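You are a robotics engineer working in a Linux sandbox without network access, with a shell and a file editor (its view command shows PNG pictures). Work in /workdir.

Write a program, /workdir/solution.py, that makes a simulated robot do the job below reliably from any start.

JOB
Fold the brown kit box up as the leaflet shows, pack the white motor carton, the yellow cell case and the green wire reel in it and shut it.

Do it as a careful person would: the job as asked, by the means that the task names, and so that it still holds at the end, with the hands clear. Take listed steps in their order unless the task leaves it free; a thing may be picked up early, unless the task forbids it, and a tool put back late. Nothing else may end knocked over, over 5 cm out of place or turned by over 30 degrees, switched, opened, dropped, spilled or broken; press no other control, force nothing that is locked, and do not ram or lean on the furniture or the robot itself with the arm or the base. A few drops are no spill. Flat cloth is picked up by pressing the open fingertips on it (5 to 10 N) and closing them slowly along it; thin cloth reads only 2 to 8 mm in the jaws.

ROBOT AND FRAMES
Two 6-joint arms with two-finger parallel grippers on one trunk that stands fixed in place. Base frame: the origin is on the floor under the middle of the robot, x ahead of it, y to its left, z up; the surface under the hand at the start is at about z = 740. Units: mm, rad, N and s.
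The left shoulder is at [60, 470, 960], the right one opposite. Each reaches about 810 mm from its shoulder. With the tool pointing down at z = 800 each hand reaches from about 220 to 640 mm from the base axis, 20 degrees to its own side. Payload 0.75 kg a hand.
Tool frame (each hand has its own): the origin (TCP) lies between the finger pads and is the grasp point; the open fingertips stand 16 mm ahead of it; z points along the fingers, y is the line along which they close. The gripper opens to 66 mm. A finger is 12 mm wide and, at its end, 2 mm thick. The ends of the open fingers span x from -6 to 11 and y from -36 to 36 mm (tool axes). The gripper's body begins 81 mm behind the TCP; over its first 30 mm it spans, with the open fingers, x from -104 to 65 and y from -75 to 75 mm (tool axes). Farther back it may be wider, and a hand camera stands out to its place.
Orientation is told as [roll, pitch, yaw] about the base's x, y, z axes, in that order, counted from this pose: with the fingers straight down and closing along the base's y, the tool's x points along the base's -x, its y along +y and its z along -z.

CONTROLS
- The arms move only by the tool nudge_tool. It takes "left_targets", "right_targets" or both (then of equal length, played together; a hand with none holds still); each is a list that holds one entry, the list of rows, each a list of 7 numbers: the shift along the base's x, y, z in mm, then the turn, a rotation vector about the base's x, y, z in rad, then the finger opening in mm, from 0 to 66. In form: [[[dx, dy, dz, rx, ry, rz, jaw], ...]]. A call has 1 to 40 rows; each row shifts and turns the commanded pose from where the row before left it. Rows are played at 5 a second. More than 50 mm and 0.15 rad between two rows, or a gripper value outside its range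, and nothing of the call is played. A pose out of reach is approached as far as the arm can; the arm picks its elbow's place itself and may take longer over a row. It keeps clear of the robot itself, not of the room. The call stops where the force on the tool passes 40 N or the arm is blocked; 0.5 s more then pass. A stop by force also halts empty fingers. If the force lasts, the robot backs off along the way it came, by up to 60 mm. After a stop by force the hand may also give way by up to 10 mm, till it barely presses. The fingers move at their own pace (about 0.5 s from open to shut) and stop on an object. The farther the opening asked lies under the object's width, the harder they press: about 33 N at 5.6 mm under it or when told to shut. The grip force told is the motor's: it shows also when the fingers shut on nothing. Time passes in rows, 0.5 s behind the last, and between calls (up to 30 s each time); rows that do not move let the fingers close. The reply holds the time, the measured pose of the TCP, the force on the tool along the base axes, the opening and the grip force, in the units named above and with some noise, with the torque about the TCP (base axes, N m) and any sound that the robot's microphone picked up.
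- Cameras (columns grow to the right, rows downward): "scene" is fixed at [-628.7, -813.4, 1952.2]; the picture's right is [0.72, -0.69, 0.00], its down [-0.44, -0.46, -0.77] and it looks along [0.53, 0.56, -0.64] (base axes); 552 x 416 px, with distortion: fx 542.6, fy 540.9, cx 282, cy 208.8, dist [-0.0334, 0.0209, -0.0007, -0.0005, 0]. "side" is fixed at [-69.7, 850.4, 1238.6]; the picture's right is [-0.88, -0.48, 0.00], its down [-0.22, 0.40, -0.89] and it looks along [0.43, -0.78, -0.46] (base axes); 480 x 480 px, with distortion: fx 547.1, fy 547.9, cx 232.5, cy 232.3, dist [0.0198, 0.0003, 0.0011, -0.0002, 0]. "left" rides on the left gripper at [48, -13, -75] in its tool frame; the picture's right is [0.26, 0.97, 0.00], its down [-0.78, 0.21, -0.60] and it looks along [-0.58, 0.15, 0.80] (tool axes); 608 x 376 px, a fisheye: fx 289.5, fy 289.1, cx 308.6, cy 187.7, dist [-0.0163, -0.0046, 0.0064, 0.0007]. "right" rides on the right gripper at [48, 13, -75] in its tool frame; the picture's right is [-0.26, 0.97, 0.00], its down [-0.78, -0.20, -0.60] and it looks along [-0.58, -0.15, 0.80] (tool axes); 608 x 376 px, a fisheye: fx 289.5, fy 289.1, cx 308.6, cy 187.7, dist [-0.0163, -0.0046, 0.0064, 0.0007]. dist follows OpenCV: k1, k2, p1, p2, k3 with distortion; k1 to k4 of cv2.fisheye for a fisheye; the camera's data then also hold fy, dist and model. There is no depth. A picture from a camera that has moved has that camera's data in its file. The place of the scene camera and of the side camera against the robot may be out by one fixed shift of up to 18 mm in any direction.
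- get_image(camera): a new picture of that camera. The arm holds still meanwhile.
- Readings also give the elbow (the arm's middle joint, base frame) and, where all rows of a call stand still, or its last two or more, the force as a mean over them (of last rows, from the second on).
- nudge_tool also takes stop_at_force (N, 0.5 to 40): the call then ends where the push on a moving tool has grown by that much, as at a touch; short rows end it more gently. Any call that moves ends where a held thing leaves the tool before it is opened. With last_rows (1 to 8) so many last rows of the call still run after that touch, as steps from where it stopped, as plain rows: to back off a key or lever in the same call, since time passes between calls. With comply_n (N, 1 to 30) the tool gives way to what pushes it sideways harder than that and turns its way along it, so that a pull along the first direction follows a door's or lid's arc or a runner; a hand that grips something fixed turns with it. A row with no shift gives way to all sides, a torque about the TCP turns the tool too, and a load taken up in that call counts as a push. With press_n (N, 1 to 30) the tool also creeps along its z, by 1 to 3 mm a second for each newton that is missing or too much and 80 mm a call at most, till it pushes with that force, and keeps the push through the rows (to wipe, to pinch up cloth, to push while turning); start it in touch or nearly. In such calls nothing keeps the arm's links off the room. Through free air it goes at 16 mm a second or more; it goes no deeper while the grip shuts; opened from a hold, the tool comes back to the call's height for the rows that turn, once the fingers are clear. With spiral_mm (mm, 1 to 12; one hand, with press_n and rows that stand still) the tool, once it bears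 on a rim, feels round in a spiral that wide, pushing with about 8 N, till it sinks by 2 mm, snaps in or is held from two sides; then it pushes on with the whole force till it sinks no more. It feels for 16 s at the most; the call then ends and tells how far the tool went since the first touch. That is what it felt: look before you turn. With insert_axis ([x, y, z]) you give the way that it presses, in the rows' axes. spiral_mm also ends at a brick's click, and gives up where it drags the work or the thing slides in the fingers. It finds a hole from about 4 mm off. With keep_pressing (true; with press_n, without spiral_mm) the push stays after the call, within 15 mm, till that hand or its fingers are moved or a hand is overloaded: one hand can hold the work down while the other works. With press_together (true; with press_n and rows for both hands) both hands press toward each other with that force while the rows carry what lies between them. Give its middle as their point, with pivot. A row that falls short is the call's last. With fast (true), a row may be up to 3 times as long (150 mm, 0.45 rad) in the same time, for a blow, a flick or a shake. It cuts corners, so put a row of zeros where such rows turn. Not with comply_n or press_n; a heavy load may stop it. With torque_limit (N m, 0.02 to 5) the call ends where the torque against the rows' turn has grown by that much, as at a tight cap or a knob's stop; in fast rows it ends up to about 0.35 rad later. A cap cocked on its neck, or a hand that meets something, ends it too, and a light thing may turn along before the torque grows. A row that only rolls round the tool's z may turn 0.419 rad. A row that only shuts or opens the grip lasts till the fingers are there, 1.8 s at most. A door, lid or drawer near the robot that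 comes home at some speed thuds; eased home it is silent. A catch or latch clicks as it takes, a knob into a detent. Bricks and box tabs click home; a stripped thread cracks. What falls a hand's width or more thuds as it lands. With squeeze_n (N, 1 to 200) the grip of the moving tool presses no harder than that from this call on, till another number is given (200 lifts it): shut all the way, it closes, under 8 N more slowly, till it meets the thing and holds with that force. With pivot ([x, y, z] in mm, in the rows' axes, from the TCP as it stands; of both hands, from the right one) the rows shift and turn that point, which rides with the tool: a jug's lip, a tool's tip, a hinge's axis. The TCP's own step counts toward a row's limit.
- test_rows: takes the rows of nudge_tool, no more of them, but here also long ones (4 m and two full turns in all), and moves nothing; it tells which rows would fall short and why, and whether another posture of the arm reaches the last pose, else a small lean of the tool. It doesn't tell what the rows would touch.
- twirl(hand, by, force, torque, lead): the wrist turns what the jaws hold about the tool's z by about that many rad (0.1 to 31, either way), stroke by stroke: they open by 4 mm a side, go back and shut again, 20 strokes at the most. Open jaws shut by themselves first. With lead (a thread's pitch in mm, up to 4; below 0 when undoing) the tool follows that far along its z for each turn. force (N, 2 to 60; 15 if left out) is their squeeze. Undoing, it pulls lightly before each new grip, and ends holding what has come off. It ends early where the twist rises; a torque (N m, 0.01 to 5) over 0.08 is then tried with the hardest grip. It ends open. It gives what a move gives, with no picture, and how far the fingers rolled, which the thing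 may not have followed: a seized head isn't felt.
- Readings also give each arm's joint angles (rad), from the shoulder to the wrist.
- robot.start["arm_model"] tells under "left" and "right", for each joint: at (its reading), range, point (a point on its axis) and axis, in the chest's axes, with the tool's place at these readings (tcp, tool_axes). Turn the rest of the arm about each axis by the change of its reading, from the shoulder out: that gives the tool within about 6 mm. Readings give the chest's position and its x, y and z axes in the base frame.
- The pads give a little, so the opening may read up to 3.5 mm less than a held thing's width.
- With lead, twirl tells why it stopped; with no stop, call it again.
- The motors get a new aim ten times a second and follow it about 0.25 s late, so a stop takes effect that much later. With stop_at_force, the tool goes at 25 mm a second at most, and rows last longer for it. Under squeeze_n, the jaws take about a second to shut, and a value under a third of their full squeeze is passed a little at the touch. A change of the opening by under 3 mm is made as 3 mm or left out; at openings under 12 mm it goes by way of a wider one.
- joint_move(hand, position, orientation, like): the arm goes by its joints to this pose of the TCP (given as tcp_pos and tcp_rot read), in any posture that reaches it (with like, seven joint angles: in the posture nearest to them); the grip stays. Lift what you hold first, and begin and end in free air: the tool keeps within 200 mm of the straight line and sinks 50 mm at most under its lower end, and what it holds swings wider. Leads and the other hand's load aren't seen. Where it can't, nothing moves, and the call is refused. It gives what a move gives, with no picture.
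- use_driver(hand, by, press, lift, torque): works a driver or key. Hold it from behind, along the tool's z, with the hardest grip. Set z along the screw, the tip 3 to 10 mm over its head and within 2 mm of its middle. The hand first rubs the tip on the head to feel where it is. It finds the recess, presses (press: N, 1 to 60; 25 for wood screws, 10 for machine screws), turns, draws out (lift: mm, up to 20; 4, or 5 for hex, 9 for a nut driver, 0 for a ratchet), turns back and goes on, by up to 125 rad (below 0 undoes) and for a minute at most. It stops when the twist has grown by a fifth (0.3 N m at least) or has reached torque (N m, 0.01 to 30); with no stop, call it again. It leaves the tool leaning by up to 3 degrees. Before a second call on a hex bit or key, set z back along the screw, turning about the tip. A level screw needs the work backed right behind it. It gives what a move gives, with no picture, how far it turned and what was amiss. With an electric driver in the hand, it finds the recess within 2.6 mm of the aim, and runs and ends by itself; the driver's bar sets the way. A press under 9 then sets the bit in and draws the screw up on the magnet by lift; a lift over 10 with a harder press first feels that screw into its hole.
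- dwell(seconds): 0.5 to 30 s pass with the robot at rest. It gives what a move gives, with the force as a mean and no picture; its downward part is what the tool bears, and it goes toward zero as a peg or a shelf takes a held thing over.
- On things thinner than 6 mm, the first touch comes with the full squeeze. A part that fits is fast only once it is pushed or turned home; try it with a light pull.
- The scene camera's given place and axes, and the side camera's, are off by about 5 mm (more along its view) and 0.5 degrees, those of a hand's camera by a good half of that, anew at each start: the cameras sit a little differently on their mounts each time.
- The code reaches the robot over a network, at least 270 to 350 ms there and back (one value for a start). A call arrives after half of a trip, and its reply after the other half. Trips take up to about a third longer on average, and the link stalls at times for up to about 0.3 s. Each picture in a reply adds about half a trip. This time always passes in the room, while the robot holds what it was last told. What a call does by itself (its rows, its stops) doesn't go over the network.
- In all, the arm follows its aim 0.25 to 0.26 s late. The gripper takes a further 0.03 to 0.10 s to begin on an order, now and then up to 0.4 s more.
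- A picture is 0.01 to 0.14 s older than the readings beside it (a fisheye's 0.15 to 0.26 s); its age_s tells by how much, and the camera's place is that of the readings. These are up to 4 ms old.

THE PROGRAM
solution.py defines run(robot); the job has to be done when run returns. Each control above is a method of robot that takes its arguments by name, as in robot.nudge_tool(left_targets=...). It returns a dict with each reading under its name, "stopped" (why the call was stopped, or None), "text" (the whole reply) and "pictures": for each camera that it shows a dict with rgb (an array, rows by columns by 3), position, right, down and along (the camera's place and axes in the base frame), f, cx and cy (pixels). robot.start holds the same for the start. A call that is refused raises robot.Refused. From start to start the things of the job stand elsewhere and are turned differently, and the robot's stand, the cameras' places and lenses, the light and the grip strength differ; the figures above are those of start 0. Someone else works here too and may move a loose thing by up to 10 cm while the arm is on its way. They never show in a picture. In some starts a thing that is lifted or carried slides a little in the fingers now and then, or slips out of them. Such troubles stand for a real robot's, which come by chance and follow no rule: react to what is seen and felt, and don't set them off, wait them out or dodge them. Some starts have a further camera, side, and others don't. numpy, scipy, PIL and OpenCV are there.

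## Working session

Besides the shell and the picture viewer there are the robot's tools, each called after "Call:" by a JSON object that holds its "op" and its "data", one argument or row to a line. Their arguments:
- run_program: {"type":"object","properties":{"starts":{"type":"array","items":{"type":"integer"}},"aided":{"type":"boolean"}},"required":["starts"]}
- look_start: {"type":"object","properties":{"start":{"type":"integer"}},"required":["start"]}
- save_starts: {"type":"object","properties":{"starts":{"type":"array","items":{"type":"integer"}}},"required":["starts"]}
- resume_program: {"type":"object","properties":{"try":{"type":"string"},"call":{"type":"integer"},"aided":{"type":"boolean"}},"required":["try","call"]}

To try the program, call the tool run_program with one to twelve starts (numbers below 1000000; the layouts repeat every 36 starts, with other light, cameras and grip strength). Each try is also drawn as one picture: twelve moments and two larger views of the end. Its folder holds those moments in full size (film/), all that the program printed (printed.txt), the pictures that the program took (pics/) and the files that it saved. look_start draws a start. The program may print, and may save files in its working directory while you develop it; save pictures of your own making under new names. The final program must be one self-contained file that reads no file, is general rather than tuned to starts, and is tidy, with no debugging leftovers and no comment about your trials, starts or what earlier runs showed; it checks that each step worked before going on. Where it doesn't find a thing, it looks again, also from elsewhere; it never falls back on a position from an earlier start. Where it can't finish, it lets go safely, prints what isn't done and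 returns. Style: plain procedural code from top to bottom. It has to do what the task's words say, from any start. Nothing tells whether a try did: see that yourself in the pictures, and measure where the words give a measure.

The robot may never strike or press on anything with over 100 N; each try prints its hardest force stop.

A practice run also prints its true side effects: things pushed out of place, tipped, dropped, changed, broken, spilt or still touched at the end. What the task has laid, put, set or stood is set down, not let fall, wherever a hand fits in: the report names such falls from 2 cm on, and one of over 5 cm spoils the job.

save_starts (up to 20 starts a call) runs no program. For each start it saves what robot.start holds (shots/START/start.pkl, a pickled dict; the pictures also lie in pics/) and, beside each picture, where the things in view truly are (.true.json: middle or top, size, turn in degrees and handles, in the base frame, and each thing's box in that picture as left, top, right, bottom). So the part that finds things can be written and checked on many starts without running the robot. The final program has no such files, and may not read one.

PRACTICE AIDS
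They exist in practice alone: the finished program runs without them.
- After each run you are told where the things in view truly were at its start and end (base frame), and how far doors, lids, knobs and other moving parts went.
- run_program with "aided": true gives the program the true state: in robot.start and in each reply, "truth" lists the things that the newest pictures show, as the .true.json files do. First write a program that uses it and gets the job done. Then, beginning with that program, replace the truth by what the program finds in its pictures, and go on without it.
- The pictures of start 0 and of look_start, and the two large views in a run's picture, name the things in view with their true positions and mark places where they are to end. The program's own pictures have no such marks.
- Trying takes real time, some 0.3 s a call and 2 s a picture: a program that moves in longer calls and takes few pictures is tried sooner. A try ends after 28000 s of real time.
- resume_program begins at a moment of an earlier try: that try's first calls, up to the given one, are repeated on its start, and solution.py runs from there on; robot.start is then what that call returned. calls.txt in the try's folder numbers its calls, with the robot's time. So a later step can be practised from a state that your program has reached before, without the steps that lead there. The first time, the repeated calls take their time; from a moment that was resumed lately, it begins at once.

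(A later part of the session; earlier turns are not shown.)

Call:
{"op": "run_program", "data": {
  "starts": [59,60,61,62,63,64,65,66,67,68],
  "aided": false
}}

```text
start 59: the program ran to its end; ended at 1377 s after 743 calls; force stops 0; side effects: none; picture: runs/121_start59/film.png
truly, at the start (base frame, mm): brown kit box middle [421.0, 124.0, 741.0], turned 159.0 degrees; white motor carton middle [525.0, 350.0, 755.0], turned 141.0 degrees; brown kit box inside top [420.0, 122.0, 743.0], turned 159.0 degrees; yellow cell case middle [407.0, -469.0, 751.0], turned -96.0 degrees; green wire reel middle [289.0, 405.0, 754.0], turned 58.0 degrees; brown kit box right lid wing middle [243.0, -54.0, 741.0], turned to 0.0 degrees (shut 90.0, open 0.0); brown kit box right back ear middle [276.0, 56.0, 741.0], turned to 0.0 degrees (shut 90.0, open 0.0); brown kit box lid middle [339.0, -88.0, 741.0], turned to 0.0 degrees (shut 90.0, open 0.0); brown kit box back wall middle [379.0, 16.0, 741.0], turned to -0.0 degrees (shut 90.0, open 0.0); brown kit box inner wall middle [483.0, 284.0, 741.0], turned to 0.0 degrees (shut 90.0, open 0.0); brown kit box wall top middle [473.0, 258.0, 741.0], turned to -0.0 degrees (shut 90.0, open 0.0); brown kit box front wall middle [463.0, 232.0, 741.0], turned to -0.0 degrees (shut 90.0, open 0.0); brown kit box right front ear middle [360.0, 274.0, 741.0], turned to -0.0 degrees (shut 90.0, open 0.0); brown kit box lid flap middle [300.0, -187.0, 741.0], turned to 0.0 degrees (shut 90.0, open 0.0); brown kit box left lid wing middle [432.0, -127.0, 741.0], turned to 0.0 degrees (shut 90.0, open 0.0); brown kit box right side middle [317.0, 164.0, 741.0], turned to 0.0 degrees (shut 90.0, open 0.0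)
truly, at the end (base frame, mm): brown kit box middle [448.0, 20.0, 741.0], turned 92.0 degrees; white motor carton middle [460.0, 56.0, 758.0], turned 2.0 degrees; brown kit box inside top [447.0, 20.0, 743.0], turned 92.0 degrees; yellow cell case middle [464.0, -12.0, 754.0], turned 2.0 degrees; green wire reel middle [394.0, 20.0, 757.0], turned 88.0 degrees; brown kit box right lid wing middle [443.0, 103.0, 769.0], turned to 88.0 degrees (shut 90.0, open 0.0); brown kit box right side middle [445.0, 106.0, 766.0], turned to 91.0 degrees (shut 90.0, open 0.0); brown kit box left lid wing middle [449.0, -62.0, 769.0], turned to 88.1 degrees (shut 90.0, open 0.0); brown kit box left side middle [452.0, -66.0, 766.0], turned to 91.3 degrees (shut 90.0, open 0.0); brown kit box right back ear middle [358.0, 75.0, 765.0], turned to 89.6 degrees (shut 90.0, open 0.0); brown kit box left back ear middle [362.0, -42.0, 765.0], turned to 89.6 degrees (shut 90.0, open 0.0); brown kit box right front ear middle [534.0, 80.0, 766.0], turned to 89.6 degrees (shut 90.0, open 0.0); brown kit box lid middle [443.0, 20.0, 788.0], turned to 92.0 degrees (shut 90.0, open 0.0); brown kit box left front ear middle [539.0, -33.0, 765.0], turned to 89.6 degrees (shut 90.0, open 0.0); brown kit box back wall middle [357.0, 17.0, 766.0], turned to 89.7 degrees (shut 90.0, open 0.0); brown kit box wall top middle [537.0, 24.0, 791.0], turned to 86.3 degrees (shut 90.0, open 0.0)
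truly, parts that move: brown kit box right lid wing turns from 90 (shut) to 0 (open) degrees: 0 at the start, 0 to 136.6 on the way, 88 at the end; brown kit box right back ear turns from 90 (shut) to 0 (open) degrees: 0 at the start, -76.5 to 154.4 on the way, 89.6 at the end; brown kit box lid turns from 90 (shut) to 0 (open) degrees: 0 at the start, -1.1 to 92 on the way, 92 at the end; brown kit box back wall turns from 90 (shut) to 0 (open) degrees: -0 at the start, -2.2 to 90.5 on the way, 89.7 at the end; brown kit box inner wall turns from 90 (shut) to 0 (open) degrees: 0 at the start, 0 to 138.6 on the way, 92.8 at the end; brown kit box wall top turns from 90 (shut) to 0 (open) degrees: -0 at the start, -0.1 to 90.8 on the way, 86.3 at the end; brown kit box front wall turns from 90 (shut) to 0 (open) degrees: -0 at the start, -6.3 to 90.7 on the way, 89.4 at the end; brown kit box right front ear turns from 90 (shut) to 0 (open) degrees: -0 at the start, -76.6 to 154.3 on the way, 89.6 at the end
folding the side- panel: the side- panel slipped from the fingers
folding the wing- panel: the wing- panel slipped from the fingers
packing the wire reel: the wire reel is not in the fingers
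The box is folded, packed and shut.

start 60: the program ran to its end; ended at 1207 s after 646 calls; force stops 0; side effects: none; picture: runs/121_start60/film.png
truly, at the start (base frame, mm): brown kit box middle [381.0, 131.0, 741.0], turned -165.0 degrees; white motor carton middle [327.0, 343.0, 755.0], turned -169.0 degrees; brown kit box inside top [382.0, 130.0, 743.0], turned -165.0 degrees; yellow cell case middle [473.0, -378.0, 751.0], turned 140.0 degrees; green wire reel middle [436.0, 473.0, 754.0], turned -85.0 degrees; brown kit box right back ear middle [303.0, -9.0, 741.0], turned to 0.0 degrees (shut 90.0, open 0.0); brown kit box back wall middle [411.0, 19.0, 741.0], turned to 0.0 degrees (shut 90.0, open 0.0); brown kit box right lid wing middle [342.0, -117.0, 741.0], turned to 0.0 degrees (shut 90.0, open 0.0); brown kit box lid middle [439.0, -88.0, 741.0], turned to 0.0 degrees (shut 90.0, open 0.0); brown kit box right side middle [274.0, 103.0, 741.0], turned to 0.0 degrees (shut 90.0, open 0.0); brown kit box inner wall middle [338.0, 297.0, 741.0], turned to -0.0 degrees (shut 90.0, open 0.0); brown kit box wall top middle [345.0, 271.0, 741.0], turned to -0.0 degrees (shut 90.0, open 0.0); brown kit box front wall middle [352.0, 244.0, 741.0], turned to -0.0 degrees (shut 90.0, open 0.0); brown kit box left back ear middle [518.0, 48.0, 741.0], turned to 0.0 degrees (shut 90.0, open 0.0); brown kit box left lid wing middle [538.0, -66.0, 741.0], turned to 0.0 degrees (shut 90.0, open 0.0); brown kit box lid flap middle [466.0, -191.0, 741.0], turned to 0.0 degrees (shut 90.0, open 0.0)
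truly, at the end (base frame, mm): brown kit box middle [451.0, 9.0, 741.0], turned 90.0 degrees; white motor carton middle [468.0, 41.0, 758.0], turned 0.0 degrees; brown kit box inside top [450.0, 9.0, 743.0], turned 90.0 degrees; yellow cell case middle [465.0, -24.0, 754.0], turned 0.0 degrees; green wire reel middle [395.0, 10.0, 757.0], turned -84.0 degrees; brown kit box right lid wing middle [449.0, 91.0, 769.0], turned to 87.9 degrees (shut 90.0, open 0.0); brown kit box right side middle [451.0, 95.0, 766.0], turned to 90.5 degrees (shut 90.0, open 0.0); brown kit box left lid wing middle [449.0, -74.0, 769.0], turned to 88.1 degrees (shut 90.0, open 0.0); brown kit box left side middle [452.0, -77.0, 766.0], turned to 91.3 degrees (shut 90.0, open 0.0); brown kit box right back ear middle [363.0, 67.0, 766.0], turned to 89.6 degrees (shut 90.0, open 0.0); brown kit box left back ear middle [363.0, -50.0, 765.0], turned to 89.6 degrees (shut 90.0, open 0.0); brown kit box right front ear middle [540.0, 66.0, 766.0], turned to 89.6 degrees (shut 90.0, open 0.0); brown kit box lid middle [446.0, 9.0, 788.0], turned to 91.8 degrees (shut 90.0, open 0.0); brown kit box left front ear middle [540.0, -48.0, 765.0], turned to 89.6 degrees (shut 90.0, open 0.0); brown kit box back wall middle [360.0, 9.0, 766.0], turned to 89.8 degrees (shut 90.0, open 0.0); brown kit box wall top middle [540.0, 9.0, 791.0], turned to 86.4 degrees (shut 90.0, open 0.0)
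truly, parts that move: brown kit box right back ear turns from 90 (shut) to 0 (open) degrees: 0 at the start, -74.7 to 154.7 on the way, 89.6 at the end; brown kit box back wall turns from 90 (shut) to 0 (open) degrees: 0 at the start, -2.2 to 90.5 on the way, 89.8 at the end; brown kit box right lid wing turns from 90 (shut) to 0 (open) degrees: 0 at the start, 0 to 135.4 on the way, 87.9 at the end; brown kit box lid turns from 90 (shut) to 0 (open) degrees: 0 at the start, -1.1 to 91.9 on the way, 91.8 at the end; brown kit box right side turns from 90 (shut) to 0 (open) degrees: 0 at the start, 0 to 159.8 on the way, 90.5 at the end; brown kit box inner wall turns from 90 (shut) to 0 (open) degrees: -0 at the start, -0 to 139.1 on the way, 92.7 at the end; brown kit box wall top turns from 90 (shut) to 0 (open) degrees: -0 at the start, -0.1 to 92.8 on the way, 86.4 at the end; brown kit box front wall turns from 90 (shut) to 0 (open) degrees: -0 at the start, -6.2 to 90.7 on the way, 89.4 at the end
The box is folded, packed and shut.

start 61: the program ran to its end; ended at 1331 s after 729 calls; force stops 0; side effects: none; picture: runs/121_start61/film.png
truly, at the start (base frame, mm): brown kit box middle [409.0, 84.0, 741.0], turned 158.0 degrees; white motor carton middle [381.0, 368.0, 755.0], turned 160.0 degrees; brown kit box inside top [408.0, 82.0, 743.0], turned 158.0 degrees; yellow cell case middle [359.0, -373.0, 751.0], turned 38.0 degrees; green wire reel middle [600.0, 307.0, 754.0], turned 99.0 degrees; brown kit box inner wall middle [472.0, 243.0, 741.0], turned to 0.0 degrees (shut 90.0, open 0.0); brown kit box wall top middle [462.0, 218.0, 741.0], turned to -0.0 degrees (shut 90.0, open 0.0); brown kit box front wall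 middle [452.0, 192.0, 741.0], turned to -0.0 degrees (shut 90.0, open 0.0); brown kit box right front ear middle [349.0, 234.0, 741.0], turned to -0.0 degrees (shut 90.0, open 0.0); brown kit box left front ear middle [556.0, 152.0, 741.0], turned to -0.0 degrees (shut 90.0, open 0.0); brown kit box right lid wing middle [230.0, -94.0, 741.0], turned to 0.0 degrees (shut 90.0, open 0.0); brown kit box lid middle [326.0, -128.0, 741.0], turned to 0.0 degrees (shut 90.0, open 0.0); brown kit box right back ear middle [263.0, 17.0, 741.0], turned to 0.0 degrees (shut 90.0, open 0.0); brown kit box back wall middle [366.0, -24.0, 741.0], turned to -0.0 degrees (shut 90.0, open 0.0); brown kit box right side middle [306.0, 125.0, 741.0], turned to 0.0 degrees (shut 90.0, open 0.0); brown kit box lid flap middle [286.0, -227.0, 741.0], turned to 0.0 degrees (shut 90.0, open 0.0)
truly, at the end (base frame, mm): brown kit box middle [458.0, 16.0, 741.0], turned 91.0 degrees; white motor carton middle [476.0, 50.0, 758.0], turned 0.0 degrees; brown kit box inside top [456.0, 16.0, 743.0], turned 91.0 degrees; yellow cell case middle [476.0, -15.0, 754.0], turned -179.0 degrees; green wire reel middle [405.0, 16.0, 757.0], turned 130.0 degrees; brown kit box right lid wing middle [454.0, 99.0, 769.0], turned to 88.0 degrees (shut 90.0, open 0.0); brown kit box right side middle [457.0, 103.0, 766.0], turned to 90.7 degrees (shut 90.0, open 0.0); brown kit box left lid wing middle [457.0, -66.0, 769.0], turned to 88.1 degrees (shut 90.0, open 0.0); brown kit box left side middle [459.0, -70.0, 766.0], turned to 91.2 degrees (shut 90.0, open 0.0); brown kit box right back ear middle [369.0, 74.0, 766.0], turned to 89.6 degrees (shut 90.0, open 0.0); brown kit box left back ear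 middle [371.0, -43.0, 765.0], turned to 89.6 degrees (shut 90.0, open 0.0); brown kit box right front ear middle [546.0, 75.0, 766.0], turned to 89.6 degrees (shut 90.0, open 0.0); brown kit box lid middle [453.0, 16.0, 788.0], turned to 92.0 degrees (shut 90.0, open 0.0); brown kit box left front ear middle [547.0, -39.0, 765.0], turned to 89.6 degrees (shut 90.0, open 0.0); brown kit box back wall middle [366.0, 15.0, 766.0], turned to 89.6 degrees (shut 90.0, open 0.0); brown kit box wall top middle [547.0, 18.0, 791.0], turned to 84.7 degrees (shut 90.0, open 0.0)
truly, parts that move: brown kit box inner wall turns from 90 (shut) to 0 (open) degrees: 0 at the start, 0 to 139 on the way, 94.4 at the end; brown kit box wall top turns from 90 (shut) to 0 (open) degrees: -0 at the start, -0 to 90.4 on the way, 84.7 at the end; brown kit box front wall turns from 90 (shut) to 0 (open) degrees: -0 at the start, -5.4 to 90.6 on the way, 89.4 at the end; brown kit box right front ear turns from 90 (shut) to 0 (open) degrees: -0 at the start, -73.1 to 154.5 on the way, 89.6 at the end; brown kit box left front ear turns from 90 (shut) to 0 (open) degrees: -0 at the start, -76 to 154.8 on the way, 89.6 at the end; brown kit box right lid wing turns from 90 (shut) to 0 (open) degrees: 0 at the start, 0 to 132.4 on the way, 88 at the end; brown kit box lid turns from 90 (shut) to 0 (open) degrees: 0 at the start, -1.1 to 92.1 on the way, 92 at the end; brown kit box right back ear turns from 90 (shut) to 0 (open) degrees: 0 at the start, -73.1 to 153.8 on the way, 89.6 at the end
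folding the wing+ panel: the wing+ panel slipped from the fingers
The box is folded, packed and shut.

start 62: the program ran to its end; ended at 1439 s after 768 calls; force stops 1, the hardest at 40 N; side effects: none; picture: runs/121_start62/film.png
truly, at the start (base frame, mm): brown kit box middle [414.0, 55.0, 741.0], turned 166.0 degrees; white motor carton middle [483.0, 336.0, 755.0], turned 172.0 degrees; brown kit box inside top [414.0, 53.0, 743.0], turned 166.0 degrees; yellow cell case middle [324.0, -419.0, 751.0], turned -168.0 degrees; green wire reel middle [366.0, 291.0, 754.0], turned -173.0 degrees; brown kit box back wall middle [386.0, -58.0, 741.0], turned to -0.0 degrees (shut 90.0, open 0.0); brown kit box right back ear middle [278.0, -30.0, 741.0], turned to 0.0 degrees (shut 90.0, open 0.0); brown kit box inner wall middle [456.0, 221.0, 741.0], turned to 0.0 degrees (shut 90.0, open 0.0); brown kit box wall top middle [450.0, 194.0, 741.0], turned to -0.0 degrees (shut 90.0, open 0.0); brown kit box lid middle [359.0, -166.0, 741.0], turned to 0.0 degrees (shut 90.0, open 0.0); brown kit box right front ear middle [335.0, 196.0, 741.0], turned to -0.0 degrees (shut 90.0, open 0.0); brown kit box front wall middle [443.0, 167.0, 741.0], turned to -0.0 degrees (shut 90.0, open 0.0); brown kit box right lid wing middle [260.0, -144.0, 741.0], turned to 0.0 degrees (shut 90.0, open 0.0); brown kit box right side middle [307.0, 82.0, 741.0], turned to 0.0 degrees (shut 90.0, open 0.0); brown kit box left back ear middle [494.0, -85.0, 741.0], turned to 0.0 degrees (shut 90.0, open 0.0); brown kit box left lid wing middle [456.0, -194.0, 741.0], turned to 0.0 degrees (shut 90.0, open 0.0)
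truly, at the end (base frame, mm): brown kit box middle [452.0, 17.0, 741.0], turned 91.0 degrees; white motor carton middle [467.0, 49.0, 758.0], turned 1.0 degrees; brown kit box inside top [450.0, 17.0, 743.0], turned 91.0 degrees; yellow cell case middle [467.0, -15.0, 754.0], turned 1.0 degrees; green wire reel middle [399.0, 15.0, 757.0], turned -156.0 degrees; brown kit box right lid wing middle [447.0, 100.0, 770.0], turned to 88.0 degrees (shut 90.0, open 0.0); brown kit box right side middle [450.0, 103.0, 766.0], turned to 90.5 degrees (shut 90.0, open 0.0); brown kit box left lid wing middle [451.0, -66.0, 770.0], turned to 88.1 degrees (shut 90.0, open 0.0); brown kit box left side middle [454.0, -69.0, 766.0], turned to 91.3 degrees (shut 90.0, open 0.0); brown kit box right back ear middle [362.0, 74.0, 766.0], turned to 89.6 degrees (shut 90.0, open 0.0); brown kit box left back ear middle [365.0, -43.0, 765.0], turned to 89.6 degrees (shut 90.0, open 0.0); brown kit box right front ear middle [539.0, 76.0, 766.0], turned to 89.6 degrees (shut 90.0, open 0.0); brown kit box lid middle [446.0, 17.0, 789.0], turned to 91.8 degrees (shut 90.0, open 0.0); box leaflet middle [682.0, -127.0, 873.0], turned -97.0 degrees; brown kit box left front ear middle [541.0, -38.0, 765.0], turned to 89.6 degrees (shut 90.0, open 0.0); brown kit box back wall middle [360.0, 15.0, 766.0], turned to 89.4 degrees (shut 90.0, open 0.0)
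truly, parts that move: brown kit box back wall turns from 90 (shut) to 0 (open) degrees: -0 at the start, -2.1 to 90.5 on the way, 89.4 at the end; brown kit box right back ear turns from 90 (shut) to 0 (open) degrees: 0 at the start, -76 to 154.4 on the way, 89.6 at the end; brown kit box inner wall turns from 90 (shut) to 0 (open) degrees: 0 at the start, 0 to 139 on the way, 91.7 at the end; brown kit box wall top turns from 90 (shut) to 0 (open) degrees: -0 at the start, -0.1 to 90.9 on the way, 87.5 at the end; brown kit box lid turns from 90 (shut) to 0 (open) degrees: 0 at the start, -1 to 91.9 on the way, 91.8 at the end; brown kit box right front ear turns from 90 (shut) to 0 (open) degrees: -0 at the start, -76.1 to 154.4 on the way, 89.6 at the end; brown kit box front wall turns from 90 (shut) to 0 (open) degrees: -0 at the start, -7.2 to 90.7 on the way, 89.4 at the end; brown kit box right lid wing turns from 90 (shut) to 0 (open) degrees: 0 at the start, 0 to 134.6 on the way, 88 at the end
folding the side+ panel: stopped in row 18 (left hand): the force on the tool passed its limit at 40 N (the readings are from after the stop); the commanded pose is now the measured one
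folding the side+ panel: the side+ panel slipped from the fingers
The box is folded, packed and shut.

start 63: the program ran to its end; ended at 1262 s after 658 calls; force stops 0; side effects: none; picture: runs/121_start63/film.png
truly, at the start (base frame, mm): brown kit box middle [463.0, 95.0, 741.0], turned 161.0 degrees; white motor carton middle [363.0, 372.0, 755.0], turned -31.0 degrees; brown kit box inside top [462.0, 94.0, 743.0], turned 161.0 degrees; yellow cell case middle [537.0, -413.0, 751.0], turned -107.0 degrees; green wire reel middle [522.0, 422.0, 754.0], turned -39.0 degrees; brown kit box right lid wing middle [293.0, -91.0, 741.0], turned to 0.0 degrees (shut 90.0, open 0.0); brown kit box lid middle [390.0, -120.0, 741.0], turned to 0.0 degrees (shut 90.0, open 0.0); brown kit box back wall middle [426.0, -15.0, 741.0], turned to -0.0 degrees (shut 90.0, open 0.0); brown kit box right back ear middle [321.0, 21.0, 741.0], turned to 0.0 degrees (shut 90.0, open 0.0); brown kit box lid flap middle [356.0, -221.0, 741.0], turned to 0.0 degrees (shut 90.0, open 0.0); brown kit box left lid wing middle [485.0, -156.0, 741.0], turned to 0.0 degrees (shut 90.0, open 0.0); brown kit box left back ear middle [531.0, -50.0, 741.0], turned to 0.0 degrees (shut 90.0, open 0.0); brown kit box right side middle [357.0, 131.0, 741.0], turned to 0.0 degrees (shut 90.0, open 0.0); brown kit box left side middle [568.0, 60.0, 741.0], turned to 0.0 degrees (shut 90.0, open 0.0); brown kit box inner wall middle [517.0, 258.0, 741.0], turned to 0.0 degrees (shut 90.0, open 0.0); brown kit box right front ear middle [395.0, 242.0, 741.0], turned to -0.0 degrees (shut 90.0, open 0.0)
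truly, at the end (base frame, mm): brown kit box middle [460.0, 12.0, 741.0], turned 92.0 degrees; white motor carton middle [477.0, 44.0, 758.0], turned -178.0 degrees; brown kit box inside top [458.0, 12.0, 743.0], turned 92.0 degrees; yellow cell case middle [474.0, -21.0, 754.0], turned 2.0 degrees; green wire reel middle [405.0, 10.0, 757.0], turned -37.0 degrees; brown kit box right lid wing middle [455.0, 95.0, 769.0], turned to 88.0 degrees (shut 90.0, open 0.0); brown kit box right side middle [457.0, 98.0, 766.0], turned to 90.5 degrees (shut 90.0, open 0.0); brown kit box left lid wing middle [460.0, -70.0, 769.0], turned to 88.1 degrees (shut 90.0, open 0.0); brown kit box left side middle [462.0, -74.0, 766.0], turned to 91.3 degrees (shut 90.0, open 0.0); brown kit box left back ear middle [373.0, -49.0, 765.0], turned to 89.6 degrees (shut 90.0, open 0.0); brown kit box right back ear middle [370.0, 68.0, 766.0], turned to 89.6 degrees (shut 90.0, open 0.0); brown kit box right front ear middle [547.0, 72.0, 766.0], turned to 89.6 degrees (shut 90.0, open 0.0); brown kit box lid middle [455.0, 12.0, 788.0], turned to 91.8 degrees (shut 90.0, open 0.0); brown kit box left front ear middle [550.0, -42.0, 765.0], turned to 89.6 degrees (shut 90.0, open 0.0); brown kit box back wall middle [368.0, 9.0, 766.0], turned to 89.8 degrees (shut 90.0, open 0.0); brown kit box wall top middle [548.0, 15.0, 791.0], turned to 87.2 degrees (shut 90.0, open 0.0)
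truly, parts that move: brown kit box right lid wing turns from 90 (shut) to 0 (open) degrees: 0 at the start, 0 to 133 on the way, 88 at the end; brown kit box lid turns from 90 (shut) to 0 (open) degrees: 0 at the start, -1.1 to 91.9 on the way, 91.8 at the end; brown kit box back wall turns from 90 (shut) to 0 (open) degrees: -0 at the start, -2.2 to 90.5 on the way, 89.8 at the end; brown kit box right back ear turns from 90 (shut) to 0 (open) degrees: 0 at the start, -75.1 to 154.7 on the way, 89.6 at the end; brown kit box lid flap turns from 90 (shut) to 0 (open) degrees: 0 at the start, 0 to 169.5 on the way, 98.5 at the end; brown kit box left lid wing turns from 90 (shut) to 0 (open) degrees: 0 at the start, 0 to 131.1 on the way, 88.1 at the end; brown kit box left back ear turns from 90 (shut) to 0 (open) degrees: 0 at the start, -74.4 to 155.8 on the way, 89.6 at the end; brown kit box right side turns from 90 (shut) to 0 (open) degrees: 0 at the start, 0 to 159.9 on the way, 90.5 at the end
The box is folded, packed and shut.

start 64: the program ran to its end; ended at 1357 s after 732 calls; force stops 0; side effects: none; picture: runs/121_start64/film.png
truly, at the start (base frame, mm): brown kit box middle [487.0, 108.0, 741.0], turned -174.0 degrees; white motor carton middle [480.0, 397.0, 755.0], turned 179.0 degrees; brown kit box inside top [487.0, 106.0, 743.0], turned -174.0 degrees; yellow cell case middle [549.0, -291.0, 751.0], turned 93.0 degrees; green wire reel middle [377.0, 510.0, 754.0], turned -12.0 degrees; brown kit box right back ear middle [387.0, -18.0, 741.0], turned to 0.0 degrees (shut 90.0, open 0.0); brown kit box inner wall middle [470.0, 279.0, 741.0], turned to 0.0 degrees (shut 90.0, open 0.0); brown kit box right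 side middle [376.0, 97.0, 741.0], turned to 0.0 degrees (shut 90.0, open 0.0); brown kit box wall top middle [473.0, 252.0, 741.0], turned to -0.0 degrees (shut 90.0, open 0.0); brown kit box right lid wing middle [408.0, -131.0, 741.0], turned to 0.0 degrees (shut 90.0, open 0.0); brown kit box front wall middle [475.0, 224.0, 741.0], turned to -0.0 degrees (shut 90.0, open 0.0); brown kit box back wall middle [498.0, -8.0, 741.0], turned to -0.0 degrees (shut 90.0, open 0.0); brown kit box right front ear middle [365.0, 214.0, 741.0], turned to -0.0 degrees (shut 90.0, open 0.0); brown kit box lid middle [509.0, -118.0, 741.0], turned to 0.0 degrees (shut 90.0, open 0.0); brown kit box left front ear middle [586.0, 236.0, 741.0], turned to -0.0 degrees (shut 90.0, open 0.0); brown kit box left back ear middle [608.0, 4.0, 741.0], turned to 0.0 degrees (shut 90.0, open 0.0)
truly, at the end (base frame, mm): brown kit box middle [458.0, 19.0, 741.0], turned 93.0 degrees; white motor carton middle [475.0, 51.0, 758.0], turned 2.0 degrees; brown kit box inside top [457.0, 19.0, 743.0], turned 93.0 degrees; yellow cell case middle [472.0, -15.0, 754.0], turned -178.0 degrees; green wire reel middle [401.0, 17.0, 757.0], turned -10.0 degrees; brown kit box right side middle [454.0, 105.0, 766.0], turned to 90.4 degrees (shut 90.0, open 0.0); brown kit box right lid wing middle [452.0, 101.0, 769.0], turned to 87.9 degrees (shut 90.0, open 0.0); brown kit box left lid wing middle [460.0, -64.0, 769.0], turned to 88.1 degrees (shut 90.0, open 0.0); brown kit box left side middle [463.0, -67.0, 766.0], turned to 91.3 degrees (shut 90.0, open 0.0); brown kit box right back ear middle [367.0, 73.0, 766.0], turned to 89.6 degrees (shut 90.0, open 0.0); brown kit box left back ear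 middle [373.0, -44.0, 765.0], turned to 89.6 degrees (shut 90.0, open 0.0); brown kit box right front ear middle [544.0, 80.0, 766.0], turned to 89.6 degrees (shut 90.0, open 0.0); brown kit box lid middle [454.0, 18.0, 788.0], turned to 91.8 degrees (shut 90.0, open 0.0); brown kit box left front ear middle [549.0, -34.0, 765.0], turned to 89.6 degrees (shut 90.0, open 0.0); brown kit box back wall middle [367.0, 14.0, 766.0], turned to 90.1 degrees (shut 90.0, open 0.0); brown kit box wall top middle [547.0, 23.0, 791.0], turned to 86.5 degrees (shut 90.0, open 0.0)
truly, parts that move: brown kit box right back ear turns from 90 (shut) to 0 (open) degrees: 0 at the start, -75.7 to 154.4 on the way, 89.6 at the end; brown kit box inner wall turns from 90 (shut) to 0 (open) degrees: 0 at the start, 0 to 139.4 on the way, 92.7 at the end; brown kit box right side turns from 90 (shut) to 0 (open) degrees: 0 at the start, 0 to 160.1 on the way, 90.4 at the end; brown kit box wall top turns from 90 (shut) to 0 (open) degrees: -0 at the start, -0.1 to 91.5 on the way, 86.5 at the end; brown kit box right lid wing turns from 90 (shut) to 0 (open) degrees: 0 at the start, 0 to 129.2 on the way, 87.9 at the end; brown kit box front wall turns from 90 (shut) to 0 (open) degrees: -0 at the start, -6 to 90.7 on the way, 89.4 at the end; brown kit box back wall turns from 90 (shut) to 0 (open) degrees: -0 at the start, -2.2 to 90.5 on the way, 90.1 at the end; brown kit box right front ear turns from 90 (shut) to 0 (open) degrees: -0 at the start, -75.7 to 154.5 on the way, 89.6 at the end
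folding the side- panel: the side- panel slipped from the fingers
folding the wing+ panel: the wing+ panel slipped from the fingers
The box is folded, packed and shut.

start 65: the program ran to its end; ended at 1335 s after 727 calls; force stops 0; side effects: none; picture: runs/121_start65/film.png
truly, at the start (base frame, mm): brown kit box middle [417.0, 89.0, 741.0], turned 173.0 degrees; white motor carton middle [519.0, 348.0, 755.0], turned 30.0 degrees; brown kit box inside top [417.0, 88.0, 743.0], turned 173.0 degrees; yellow cell case middle [530.0, -331.0, 751.0], turned 33.0 degrees; green wire reel middle [314.0, 385.0, 754.0], turned -99.0 degrees; brown kit box back wall middle [403.0, -26.0, 741.0], turned to -0.0 degrees (shut 90.0, open 0.0); brown kit box right back ear middle [293.0, -12.0, 741.0], turned to 0.0 degrees (shut 90.0, open 0.0); brown kit box lid middle [389.0, -136.0, 741.0], turned to 0.0 degrees (shut 90.0, open 0.0); brown kit box right lid wing middle [288.0, -127.0, 741.0], turned to 0.0 degrees (shut 90.0, open 0.0); brown kit box right side middle [307.0, 103.0, 741.0], turned to 0.0 degrees (shut 90.0, open 0.0); brown kit box left back ear middle [513.0, -39.0, 741.0], turned to 0.0 degrees (shut 90.0, open 0.0); brown kit box left lid wing middle [489.0, -152.0, 741.0], turned to 0.0 degrees (shut 90.0, open 0.0); brown kit box left side middle [527.0, 76.0, 741.0], turned to 0.0 degrees (shut 90.0, open 0.0); brown kit box lid flap middle [376.0, -242.0, 741.0], turned to 0.0 degrees (shut 90.0, open 0.0); brown kit box front wall middle [431.0, 205.0, 741.0], turned to -0.0 degrees (shut 90.0, open 0.0); brown kit box right front ear middle [321.0, 220.0, 741.0], turned to -0.0 degrees (shut 90.0, open 0.0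)
truly, at the end (base frame, mm): brown kit box middle [470.0, 22.0, 741.0], turned 92.0 degrees; white motor carton middle [486.0, 56.0, 758.0], turned -178.0 degrees; brown kit box inside top [468.0, 22.0, 743.0], turned 92.0 degrees; yellow cell case middle [489.0, -11.0, 754.0], turned 1.0 degrees; green wire reel middle [417.0, 20.0, 757.0], turned -82.0 degrees; brown kit box right lid wing middle [465.0, 104.0, 769.0], turned to 88.0 degrees (shut 90.0, open 0.0); brown kit box right side middle [467.0, 108.0, 766.0], turned to 90.9 degrees (shut 90.0, open 0.0); brown kit box left lid wing middle [469.0, -61.0, 769.0], turned to 88.1 degrees (shut 90.0, open 0.0); brown kit box left side middle [472.0, -64.0, 766.0], turned to 91.2 degrees (shut 90.0, open 0.0); brown kit box right back ear middle [380.0, 78.0, 766.0], turned to 89.6 degrees (shut 90.0, open 0.0); brown kit box left back ear middle [383.0, -39.0, 765.0], turned to 89.6 degrees (shut 90.0, open 0.0); brown kit box lid middle [464.0, 21.0, 788.0], turned to 91.9 degrees (shut 90.0, open 0.0); brown kit box right front ear middle [556.0, 81.0, 766.0], turned to 89.6 degrees (shut 90.0, open 0.0); brown kit box left front ear middle [560.0, -33.0, 765.0], turned to 89.6 degrees (shut 90.0, open 0.0); brown kit box back wall middle [378.0, 19.0, 766.0], turned to 89.7 degrees (shut 90.0, open 0.0); brown kit box wall top middle [558.0, 24.0, 791.0], turned to 89.5 degrees (shut 90.0, open 0.0)
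truly, parts that move: brown kit box back wall turns from 90 (shut) to 0 (open) degrees: -0 at the start, -2.3 to 90.5 on the way, 89.7 at the end; brown kit box right back ear turns from 90 (shut) to 0 (open) degrees: 0 at the start, -74.7 to 153.8 on the way, 89.6 at the end; brown kit box lid turns from 90 (shut) to 0 (open) degrees: 0 at the start, -1.1 to 92 on the way, 91.9 at the end; brown kit box right lid wing turns from 90 (shut) to 0 (open) degrees: 0 at the start, 0 to 134.6 on the way, 88 at the end; brown kit box right side turns from 90 (shut) to 0 (open) degrees: 0 at the start, 0 to 159.8 on the way, 90.9 at the end; brown kit box left back ear turns from 90 (shut) to 0 (open) degrees: 0 at the start, -76.7 to 156.5 on the way, 89.6 at the end; brown kit box left lid wing turns from 90 (shut) to 0 (open) degrees: 0 at the start, 0 to 132.1 on the way, 88.1 at the end; brown kit box left side turns from 90 (shut) to 0 (open) degrees: 0 at the start, 0 to 160.4 on the way, 91.2 at the end
folding the wing+ panel: the wing+ panel slipped from the fingers
folding the wing+ panel: the wing+ panel slipped from the fingers
The box is folded, packed and shut.

start 66: the program ran to its end; ended at 1477 s after 789 calls; force stops 0; side effects: none; picture: runs/121_start66/film.png
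truly, at the start (base frame, mm): brown kit box middle [390.0, 45.0, 741.0], turned 36.0 degrees; white motor carton middle [285.0, 465.0, 755.0], turned 108.0 degrees; brown kit box inside top [389.0, 46.0, 743.0], turned 36.0 degrees; yellow cell case middle [504.0, -372.0, 751.0], turned -100.0 degrees; green wire reel middle [510.0, 374.0, 754.0], turned 61.0 degrees; brown kit box left side middle [300.0, -21.0, 741.0], turned to 0.0 degrees (shut 90.0, open 0.0); brown kit box left front ear middle [369.0, -116.0, 741.0], turned to -0.0 degrees (shut 90.0, open 0.0); brown kit box right lid wing middle [337.0, 291.0, 741.0], turned to 0.0 degrees (shut 90.0, open 0.0); brown kit box lid middle [257.0, 229.0, 741.0], turned to -0.0 degrees (shut 90.0, open 0.0); brown kit box left back ear middle [232.0, 73.0, 741.0], turned to 0.0 degrees (shut 90.0, open 0.0); brown kit box right back ear middle [412.0, 203.0, 741.0], turned to 0.0 degrees (shut 90.0, open 0.0); brown kit box back wall middle [322.0, 139.0, 741.0], turned to -0.0 degrees (shut 90.0, open 0.0); brown kit box lid flap middle [194.0, 315.0, 741.0], turned to 0.0 degrees (shut 90.0, open 0.0); brown kit box front wall middle [458.0, -50.0, 741.0], turned to -0.0 degrees (shut 90.0, open 0.0); brown kit box wall top middle [474.0, -72.0, 741.0], turned to -0.0 degrees (shut 90.0, open 0.0); brown kit box left lid wing middle [173.0, 172.0, 741.0], turned to 0.0 degrees (shut 90.0, open 0.0)
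truly, at the end (base frame, mm): brown kit box middle [462.0, -13.0, 741.0], turned 89.0 degrees; white motor carton middle [479.0, 19.0, 758.0], turned -1.0 degrees; brown kit box inside top [460.0, -13.0, 743.0], turned 89.0 degrees; yellow cell case middle [477.0, -46.0, 754.0], turned 0.0 degrees; green wire reel middle [405.0, -11.0, 757.0], turned -90.0 degrees; brown kit box left lid wing middle [458.0, -96.0, 769.0], turned to 88.0 degrees (shut 90.0, open 0.0); brown kit box left side middle [460.0, -100.0, 766.0], turned to 90.6 degrees (shut 90.0, open 0.0); brown kit box right lid wing middle [461.0, 69.0, 769.0], turned to 88.1 degrees (shut 90.0, open 0.0); brown kit box right side middle [463.0, 72.0, 766.0], turned to 91.2 degrees (shut 90.0, open 0.0); brown kit box left back ear middle [372.0, -71.0, 766.0], turned to 89.6 degrees (shut 90.0, open 0.0); brown kit box right back ear middle [374.0, 46.0, 765.0], turned to 89.6 degrees (shut 90.0, open 0.0); brown kit box left front ear middle [549.0, -72.0, 766.0], turned to 89.6 degrees (shut 90.0, open 0.0); brown kit box lid middle [456.0, -13.0, 788.0], turned to 91.8 degrees (shut 90.0, open 0.0); brown kit box right front ear middle [551.0, 42.0, 765.0], turned to 89.6 degrees (shut 90.0, open 0.0); brown kit box back wall middle [370.0, -12.0, 766.0], turned to 89.7 degrees (shut 90.0, open 0.0); brown kit box wall top middle [550.0, -15.0, 791.0], turned to 85.3 degrees (shut 90.0, open 0.0)
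truly, parts that move: brown kit box left side turns from 90 (shut) to 0 (open) degrees: 0 at the start, 0 to 159.8 on the way, 90.6 at the end; brown kit box left front ear turns from 90 (shut) to 0 (open) degrees: -0 at the start, -74.9 to 154.5 on the way, 89.6 at the end; brown kit box right lid wing turns from 90 (shut) to 0 (open) degrees: 0 at the start, 0 to 129.8 on the way, 88.1 at the end; brown kit box lid turns from 90 (shut) to 0 (open) degrees: -0 at the start, -1.1 to 91.9 on the way, 91.8 at the end; brown kit box left back ear turns from 90 (shut) to 0 (open) degrees: 0 at the start, -74.9 to 154.2 on the way, 89.6 at the end; brown kit box right back ear turns from 90 (shut) to 0 (open) degrees: 0 at the start, -74.1 to 154.8 on the way, 89.6 at the end; brown kit box back wall turns from 90 (shut) to 0 (open) degrees: -0 at the start, -2.2 to 90.5 on the way, 89.7 at the end; brown kit box lid flap turns from 90 (shut) to 0 (open) degrees: 0 at the start, 0 to 167.2 on the way, 96.8 at the end
folding the side+ panel: the side+ panel slipped from the fingers
folding the side+ panel: the side+ panel slipped from the fingers
folding the wing+ panel: the wing+ panel slipped from the fingers
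The box is folded, packed and shut.

start 67: the program ran to its end; ended at 1298 s after 698 calls; force stops 0; side effects: none; picture: runs/121_start67/film.png
truly, at the start (base frame, mm): brown kit box middle [478.0, 182.0, 741.0], turned 170.0 degrees; white motor carton middle [304.0, 385.0, 755.0], turned 124.0 degrees; brown kit box inside top [478.0, 180.0, 743.0], turned 170.0 degrees; yellow cell case middle [337.0, -300.0, 751.0], turned -7.0 degrees; green wire reel middle [394.0, 448.0, 754.0], turned -178.0 degrees; brown kit box right lid wing middle [337.0, -26.0, 741.0], turned to 0.0 degrees (shut 90.0, open 0.0); brown kit box right back ear middle [348.0, 88.0, 741.0], turned to 0.0 degrees (shut 90.0, open 0.0); brown kit box lid middle [437.0, -42.0, 741.0], turned to 0.0 degrees (shut 90.0, open 0.0); brown kit box back wall middle [457.0, 68.0, 741.0], turned to -0.0 degrees (shut 90.0, open 0.0); brown kit box lid flap middle [417.0, -146.0, 741.0], turned to 0.0 degrees (shut 90.0, open 0.0); brown kit box right side middle [369.0, 202.0, 741.0], turned to 0.0 degrees (shut 90.0, open 0.0); brown kit box right front ear middle [390.0, 318.0, 741.0], turned to -0.0 degrees (shut 90.0, open 0.0); brown kit box inner wall middle [509.0, 351.0, 741.0], turned to 0.0 degrees (shut 90.0, open 0.0); brown kit box wall top middle [504.0, 324.0, 741.0], turned to -0.0 degrees (shut 90.0, open 0.0); brown kit box front wall middle [499.0, 296.0, 741.0], turned to -0.0 degrees (shut 90.0, open 0.0); brown kit box left lid wing middle [536.0, -63.0, 741.0], turned to 0.0 degrees (shut 90.0, open 0.0)
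truly, at the end (base frame, mm): brown kit box middle [455.0, 13.0, 741.0], turned 90.0 degrees; white motor carton middle [471.0, 45.0, 758.0], turned 0.0 degrees; brown kit box inside top [454.0, 13.0, 743.0], turned 90.0 degrees; yellow cell case middle [470.0, -19.0, 754.0], turned -180.0 degrees; green wire reel middle [402.0, 13.0, 757.0], turned -178.0 degrees; brown kit box right lid wing middle [452.0, 96.0, 768.0], turned to 88.0 degrees (shut 90.0, open 0.0); brown kit box right side middle [455.0, 99.0, 766.0], turned to 90.8 degrees (shut 90.0, open 0.0); brown kit box left lid wing middle [454.0, -70.0, 768.0], turned to 88.1 degrees (shut 90.0, open 0.0); brown kit box left side middle [456.0, -73.0, 766.0], turned to 91.3 degrees (shut 90.0, open 0.0); brown kit box right back ear middle [367.0, 71.0, 766.0], turned to 89.6 degrees (shut 90.0, open 0.0); brown kit box left back ear middle [368.0, -46.0, 765.0], turned to 89.6 degrees (shut 90.0, open 0.0); brown kit box right front ear middle [543.0, 71.0, 766.0], turned to 89.6 degrees (shut 90.0, open 0.0); brown kit box lid middle [450.0, 13.0, 788.0], turned to 91.8 degrees (shut 90.0, open 0.0); brown kit box left front ear middle [544.0, -43.0, 765.0], turned to 89.6 degrees (shut 90.0, open 0.0); brown kit box back wall middle [364.0, 12.0, 766.0], turned to 90.0 degrees (shut 90.0, open 0.0); brown kit box wall top middle [544.0, 14.0, 791.0], turned to 87.9 degrees (shut 90.0, open 0.0)
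truly, parts that move: brown kit box right lid wing turns from 90 (shut) to 0 (open) degrees: 0 at the start, 0 to 131.8 on the way, 88 at the end; brown kit box right back ear turns from 90 (shut) to 0 (open) degrees: 0 at the start, -71.6 to 154.4 on the way, 89.6 at the end; brown kit box lid turns from 90 (shut) to 0 (open) degrees: 0 at the start, -1.1 to 91.9 on the way, 91.8 at the end; brown kit box back wall turns from 90 (shut) to 0 (open) degrees: -0 at the start, -2.2 to 90.5 on the way, 90 at the end; brown kit box lid flap turns from 90 (shut) to 0 (open) degrees: 0 at the start, 0 to 167.2 on the way, 97.1 at the end; brown kit box right side turns from 90 (shut) to 0 (open) degrees: 0 at the start, 0 to 158.8 on the way, 90.8 at the end; brown kit box right front ear turns from 90 (shut) to 0 (open) degrees: -0 at the start, -71.7 to 154.3 on the way, 89.6 at the end; brown kit box inner wall turns from 90 (shut) to 0 (open) degrees: 0 at the start, 0 to 140.4 on the way, 91.3 at the end
The box is folded, packed and shut.

start 68: the program ran to its end; ended at 1335 s after 704 calls; force stops 2, the hardest at 40 N; side effects: none; picture: runs/121_start68/film.png
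truly, at the start (base frame, mm): brown kit box middle [326.0, 74.0, 741.0], turned -168.0 degrees; white motor carton middle [499.0, 311.0, 755.0], turned -74.0 degrees; brown kit box inside top [326.0, 72.0, 743.0], turned -168.0 degrees; yellow cell case middle [384.0, -450.0, 751.0], turned 110.0 degrees; green wire reel middle [309.0, 412.0, 754.0], turned 113.0 degrees; brown kit box back wall middle [349.0, -40.0, 741.0], turned to -0.0 degrees (shut 90.0, open 0.0); brown kit box lid middle [371.0, -149.0, 741.0], turned to 0.0 degrees (shut 90.0, open 0.0); brown kit box right back ear middle [240.0, -62.0, 741.0], turned to 0.0 degrees (shut 90.0, open 0.0); brown kit box left back ear middle [458.0, -17.0, 741.0], turned to 0.0 degrees (shut 90.0, open 0.0); brown kit box wall top middle [297.0, 215.0, 741.0], turned to -0.0 degrees (shut 90.0, open 0.0); brown kit box inner wall middle [291.0, 242.0, 741.0], turned to 0.0 degrees (shut 90.0, open 0.0); brown kit box front wall middle [302.0, 188.0, 741.0], turned to -0.0 degrees (shut 90.0, open 0.0); brown kit box left front ear middle [411.0, 211.0, 741.0], turned to -0.0 degrees (shut 90.0, open 0.0); brown kit box right lid wing middle [273.0, -172.0, 741.0], turned to 0.0 degrees (shut 90.0, open 0.0); brown kit box left lid wing middle [471.0, -132.0, 741.0], turned to 0.0 degrees (shut 90.0, open 0.0); brown kit box right side middle [217.0, 52.0, 741.0], turned to 0.0 degrees (shut 90.0, open 0.0)
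truly, at the end (base frame, mm): brown kit box middle [457.0, 16.0, 741.0], turned 89.0 degrees; white motor carton middle [474.0, 48.0, 758.0], turned 179.0 degrees; brown kit box inside top [455.0, 16.0, 743.0], turned 89.0 degrees; yellow cell case middle [474.0, -15.0, 754.0], turned 179.0 degrees; green wire reel middle [402.0, 16.0, 757.0], turned 127.0 degrees; brown kit box right lid wing middle [456.0, 99.0, 769.0], turned to 88.0 degrees (shut 90.0, open 0.0); brown kit box right side middle [458.0, 102.0, 766.0], turned to 90.9 degrees (shut 90.0, open 0.0); brown kit box left lid wing middle [454.0, -66.0, 769.0], turned to 88.1 degrees (shut 90.0, open 0.0); brown kit box left side middle [456.0, -70.0, 766.0], turned to 91.3 degrees (shut 90.0, open 0.0); brown kit box right back ear middle [369.0, 76.0, 766.0], turned to 89.6 degrees (shut 90.0, open 0.0); brown kit box left back ear middle [368.0, -41.0, 765.0], turned to 89.6 degrees (shut 90.0, open 0.0); brown kit box lid middle [452.0, 16.0, 788.0], turned to 91.8 degrees (shut 90.0, open 0.0); brown kit box left front ear middle [545.0, -41.0, 765.0], turned to 89.6 degrees (shut 90.0, open 0.0); box leaflet middle [676.0, 100.0, 873.0], turned -89.0 degrees; brown kit box back wall middle [365.0, 17.0, 766.0], turned to 89.9 degrees (shut 90.0, open 0.0); brown kit box wall top middle [546.0, 15.0, 791.0], turned to 87.3 degrees (shut 90.0, open 0.0)
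truly, parts that move: brown kit box back wall turns from 90 (shut) to 0 (open) degrees: -0 at the start, -2.2 to 90.5 on the way, 89.9 at the end; brown kit box lid turns from 90 (shut) to 0 (open) degrees: 0 at the start, -1.1 to 91.9 on the way, 91.8 at the end; brown kit box right back ear turns from 90 (shut) to 0 (open) degrees: 0 at the start, -75.7 to 154.5 on the way, 89.6 at the end; brown kit box left back ear turns from 90 (shut) to 0 (open) degrees: 0 at the start, -74.4 to 155.4 on the way, 89.6 at the end; brown kit box wall top turns from 90 (shut) to 0 (open) degrees: -0 at the start, -0.2 to 89.8 on the way, 87.3 at the end; brown kit box inner wall turns from 90 (shut) to 0 (open) degrees: 0 at the start, 0 to 140.1 on the way, 91.9 at the end; brown kit box front wall turns from 90 (shut) to 0 (open) degrees: -0 at the start, -7.8 to 90.7 on the way, 89.4 at the end; brown kit box left front ear turns from 90 (shut) to 0 (open) degrees: -0 at the start, -74.5 to 155.6 on the way, 89.6 at the end
folding the side+ panel: stopped in row 19 (left hand): the force on the tool passed its limit at 40 N (the readings are from after the stop); the commanded pose is now the measured one
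folding the side+ panel: stopped in row 16 (left hand): the force on the tool passed its limit at 40 N (the readings are from after the stop); the commanded pose is now the measured one
The box is folded, packed and shut.
```

View /workdir/runs/121_start68/film.png

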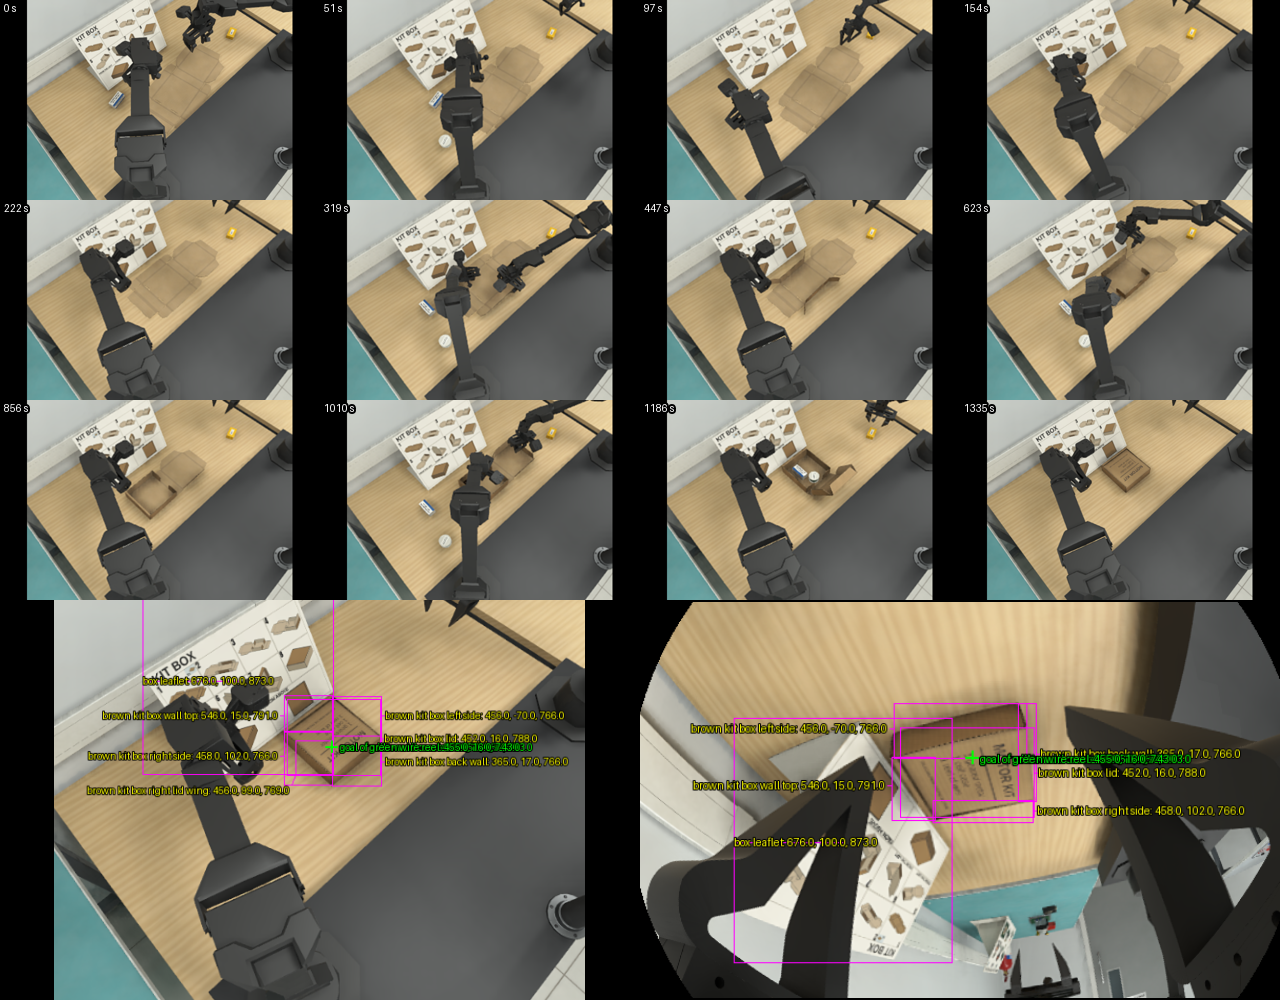

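```bash
cd /workdir; ls runs/121_start68 runs/121_start68/film; ls runs/121_start68/pics | head -8; ls runs/121_start68/pics | wc -l; ls *.png *.md *.txt 2>/dev/null; ls /workdir; find /workdir -iname '*leaf*' | head; df -h /workdir | tail -1
```

```text
runs/121_start68:
calls.txt
film
film.png
pics
printed.txt
solution.py

runs/121_start68/film:
00_0s.png
01_51s.png
02_97s.png
03_154s.png
04_222s.png
05_319s.png
06_447s.png
07_623s.png
08_856s.png
09_1010s.png
10_1186s.png
11_1335s.png
000_left.json
000_left.png
000_right.json
000_right.png
000_scene.json
000_scene.png
000_side.json
000_side.png
266
m.png
m2.png
cache
dev
final.py
geo.py
m.png
m2.png
pics
runs
shots
solution.py
src
start0
summ.py
/dev/vda        252G   13G   69G  16% /
```

```bash
cd /workdir; ls pics | head -30
```

```text
22-
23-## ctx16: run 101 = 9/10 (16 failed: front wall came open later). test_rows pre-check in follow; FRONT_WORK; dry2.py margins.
```

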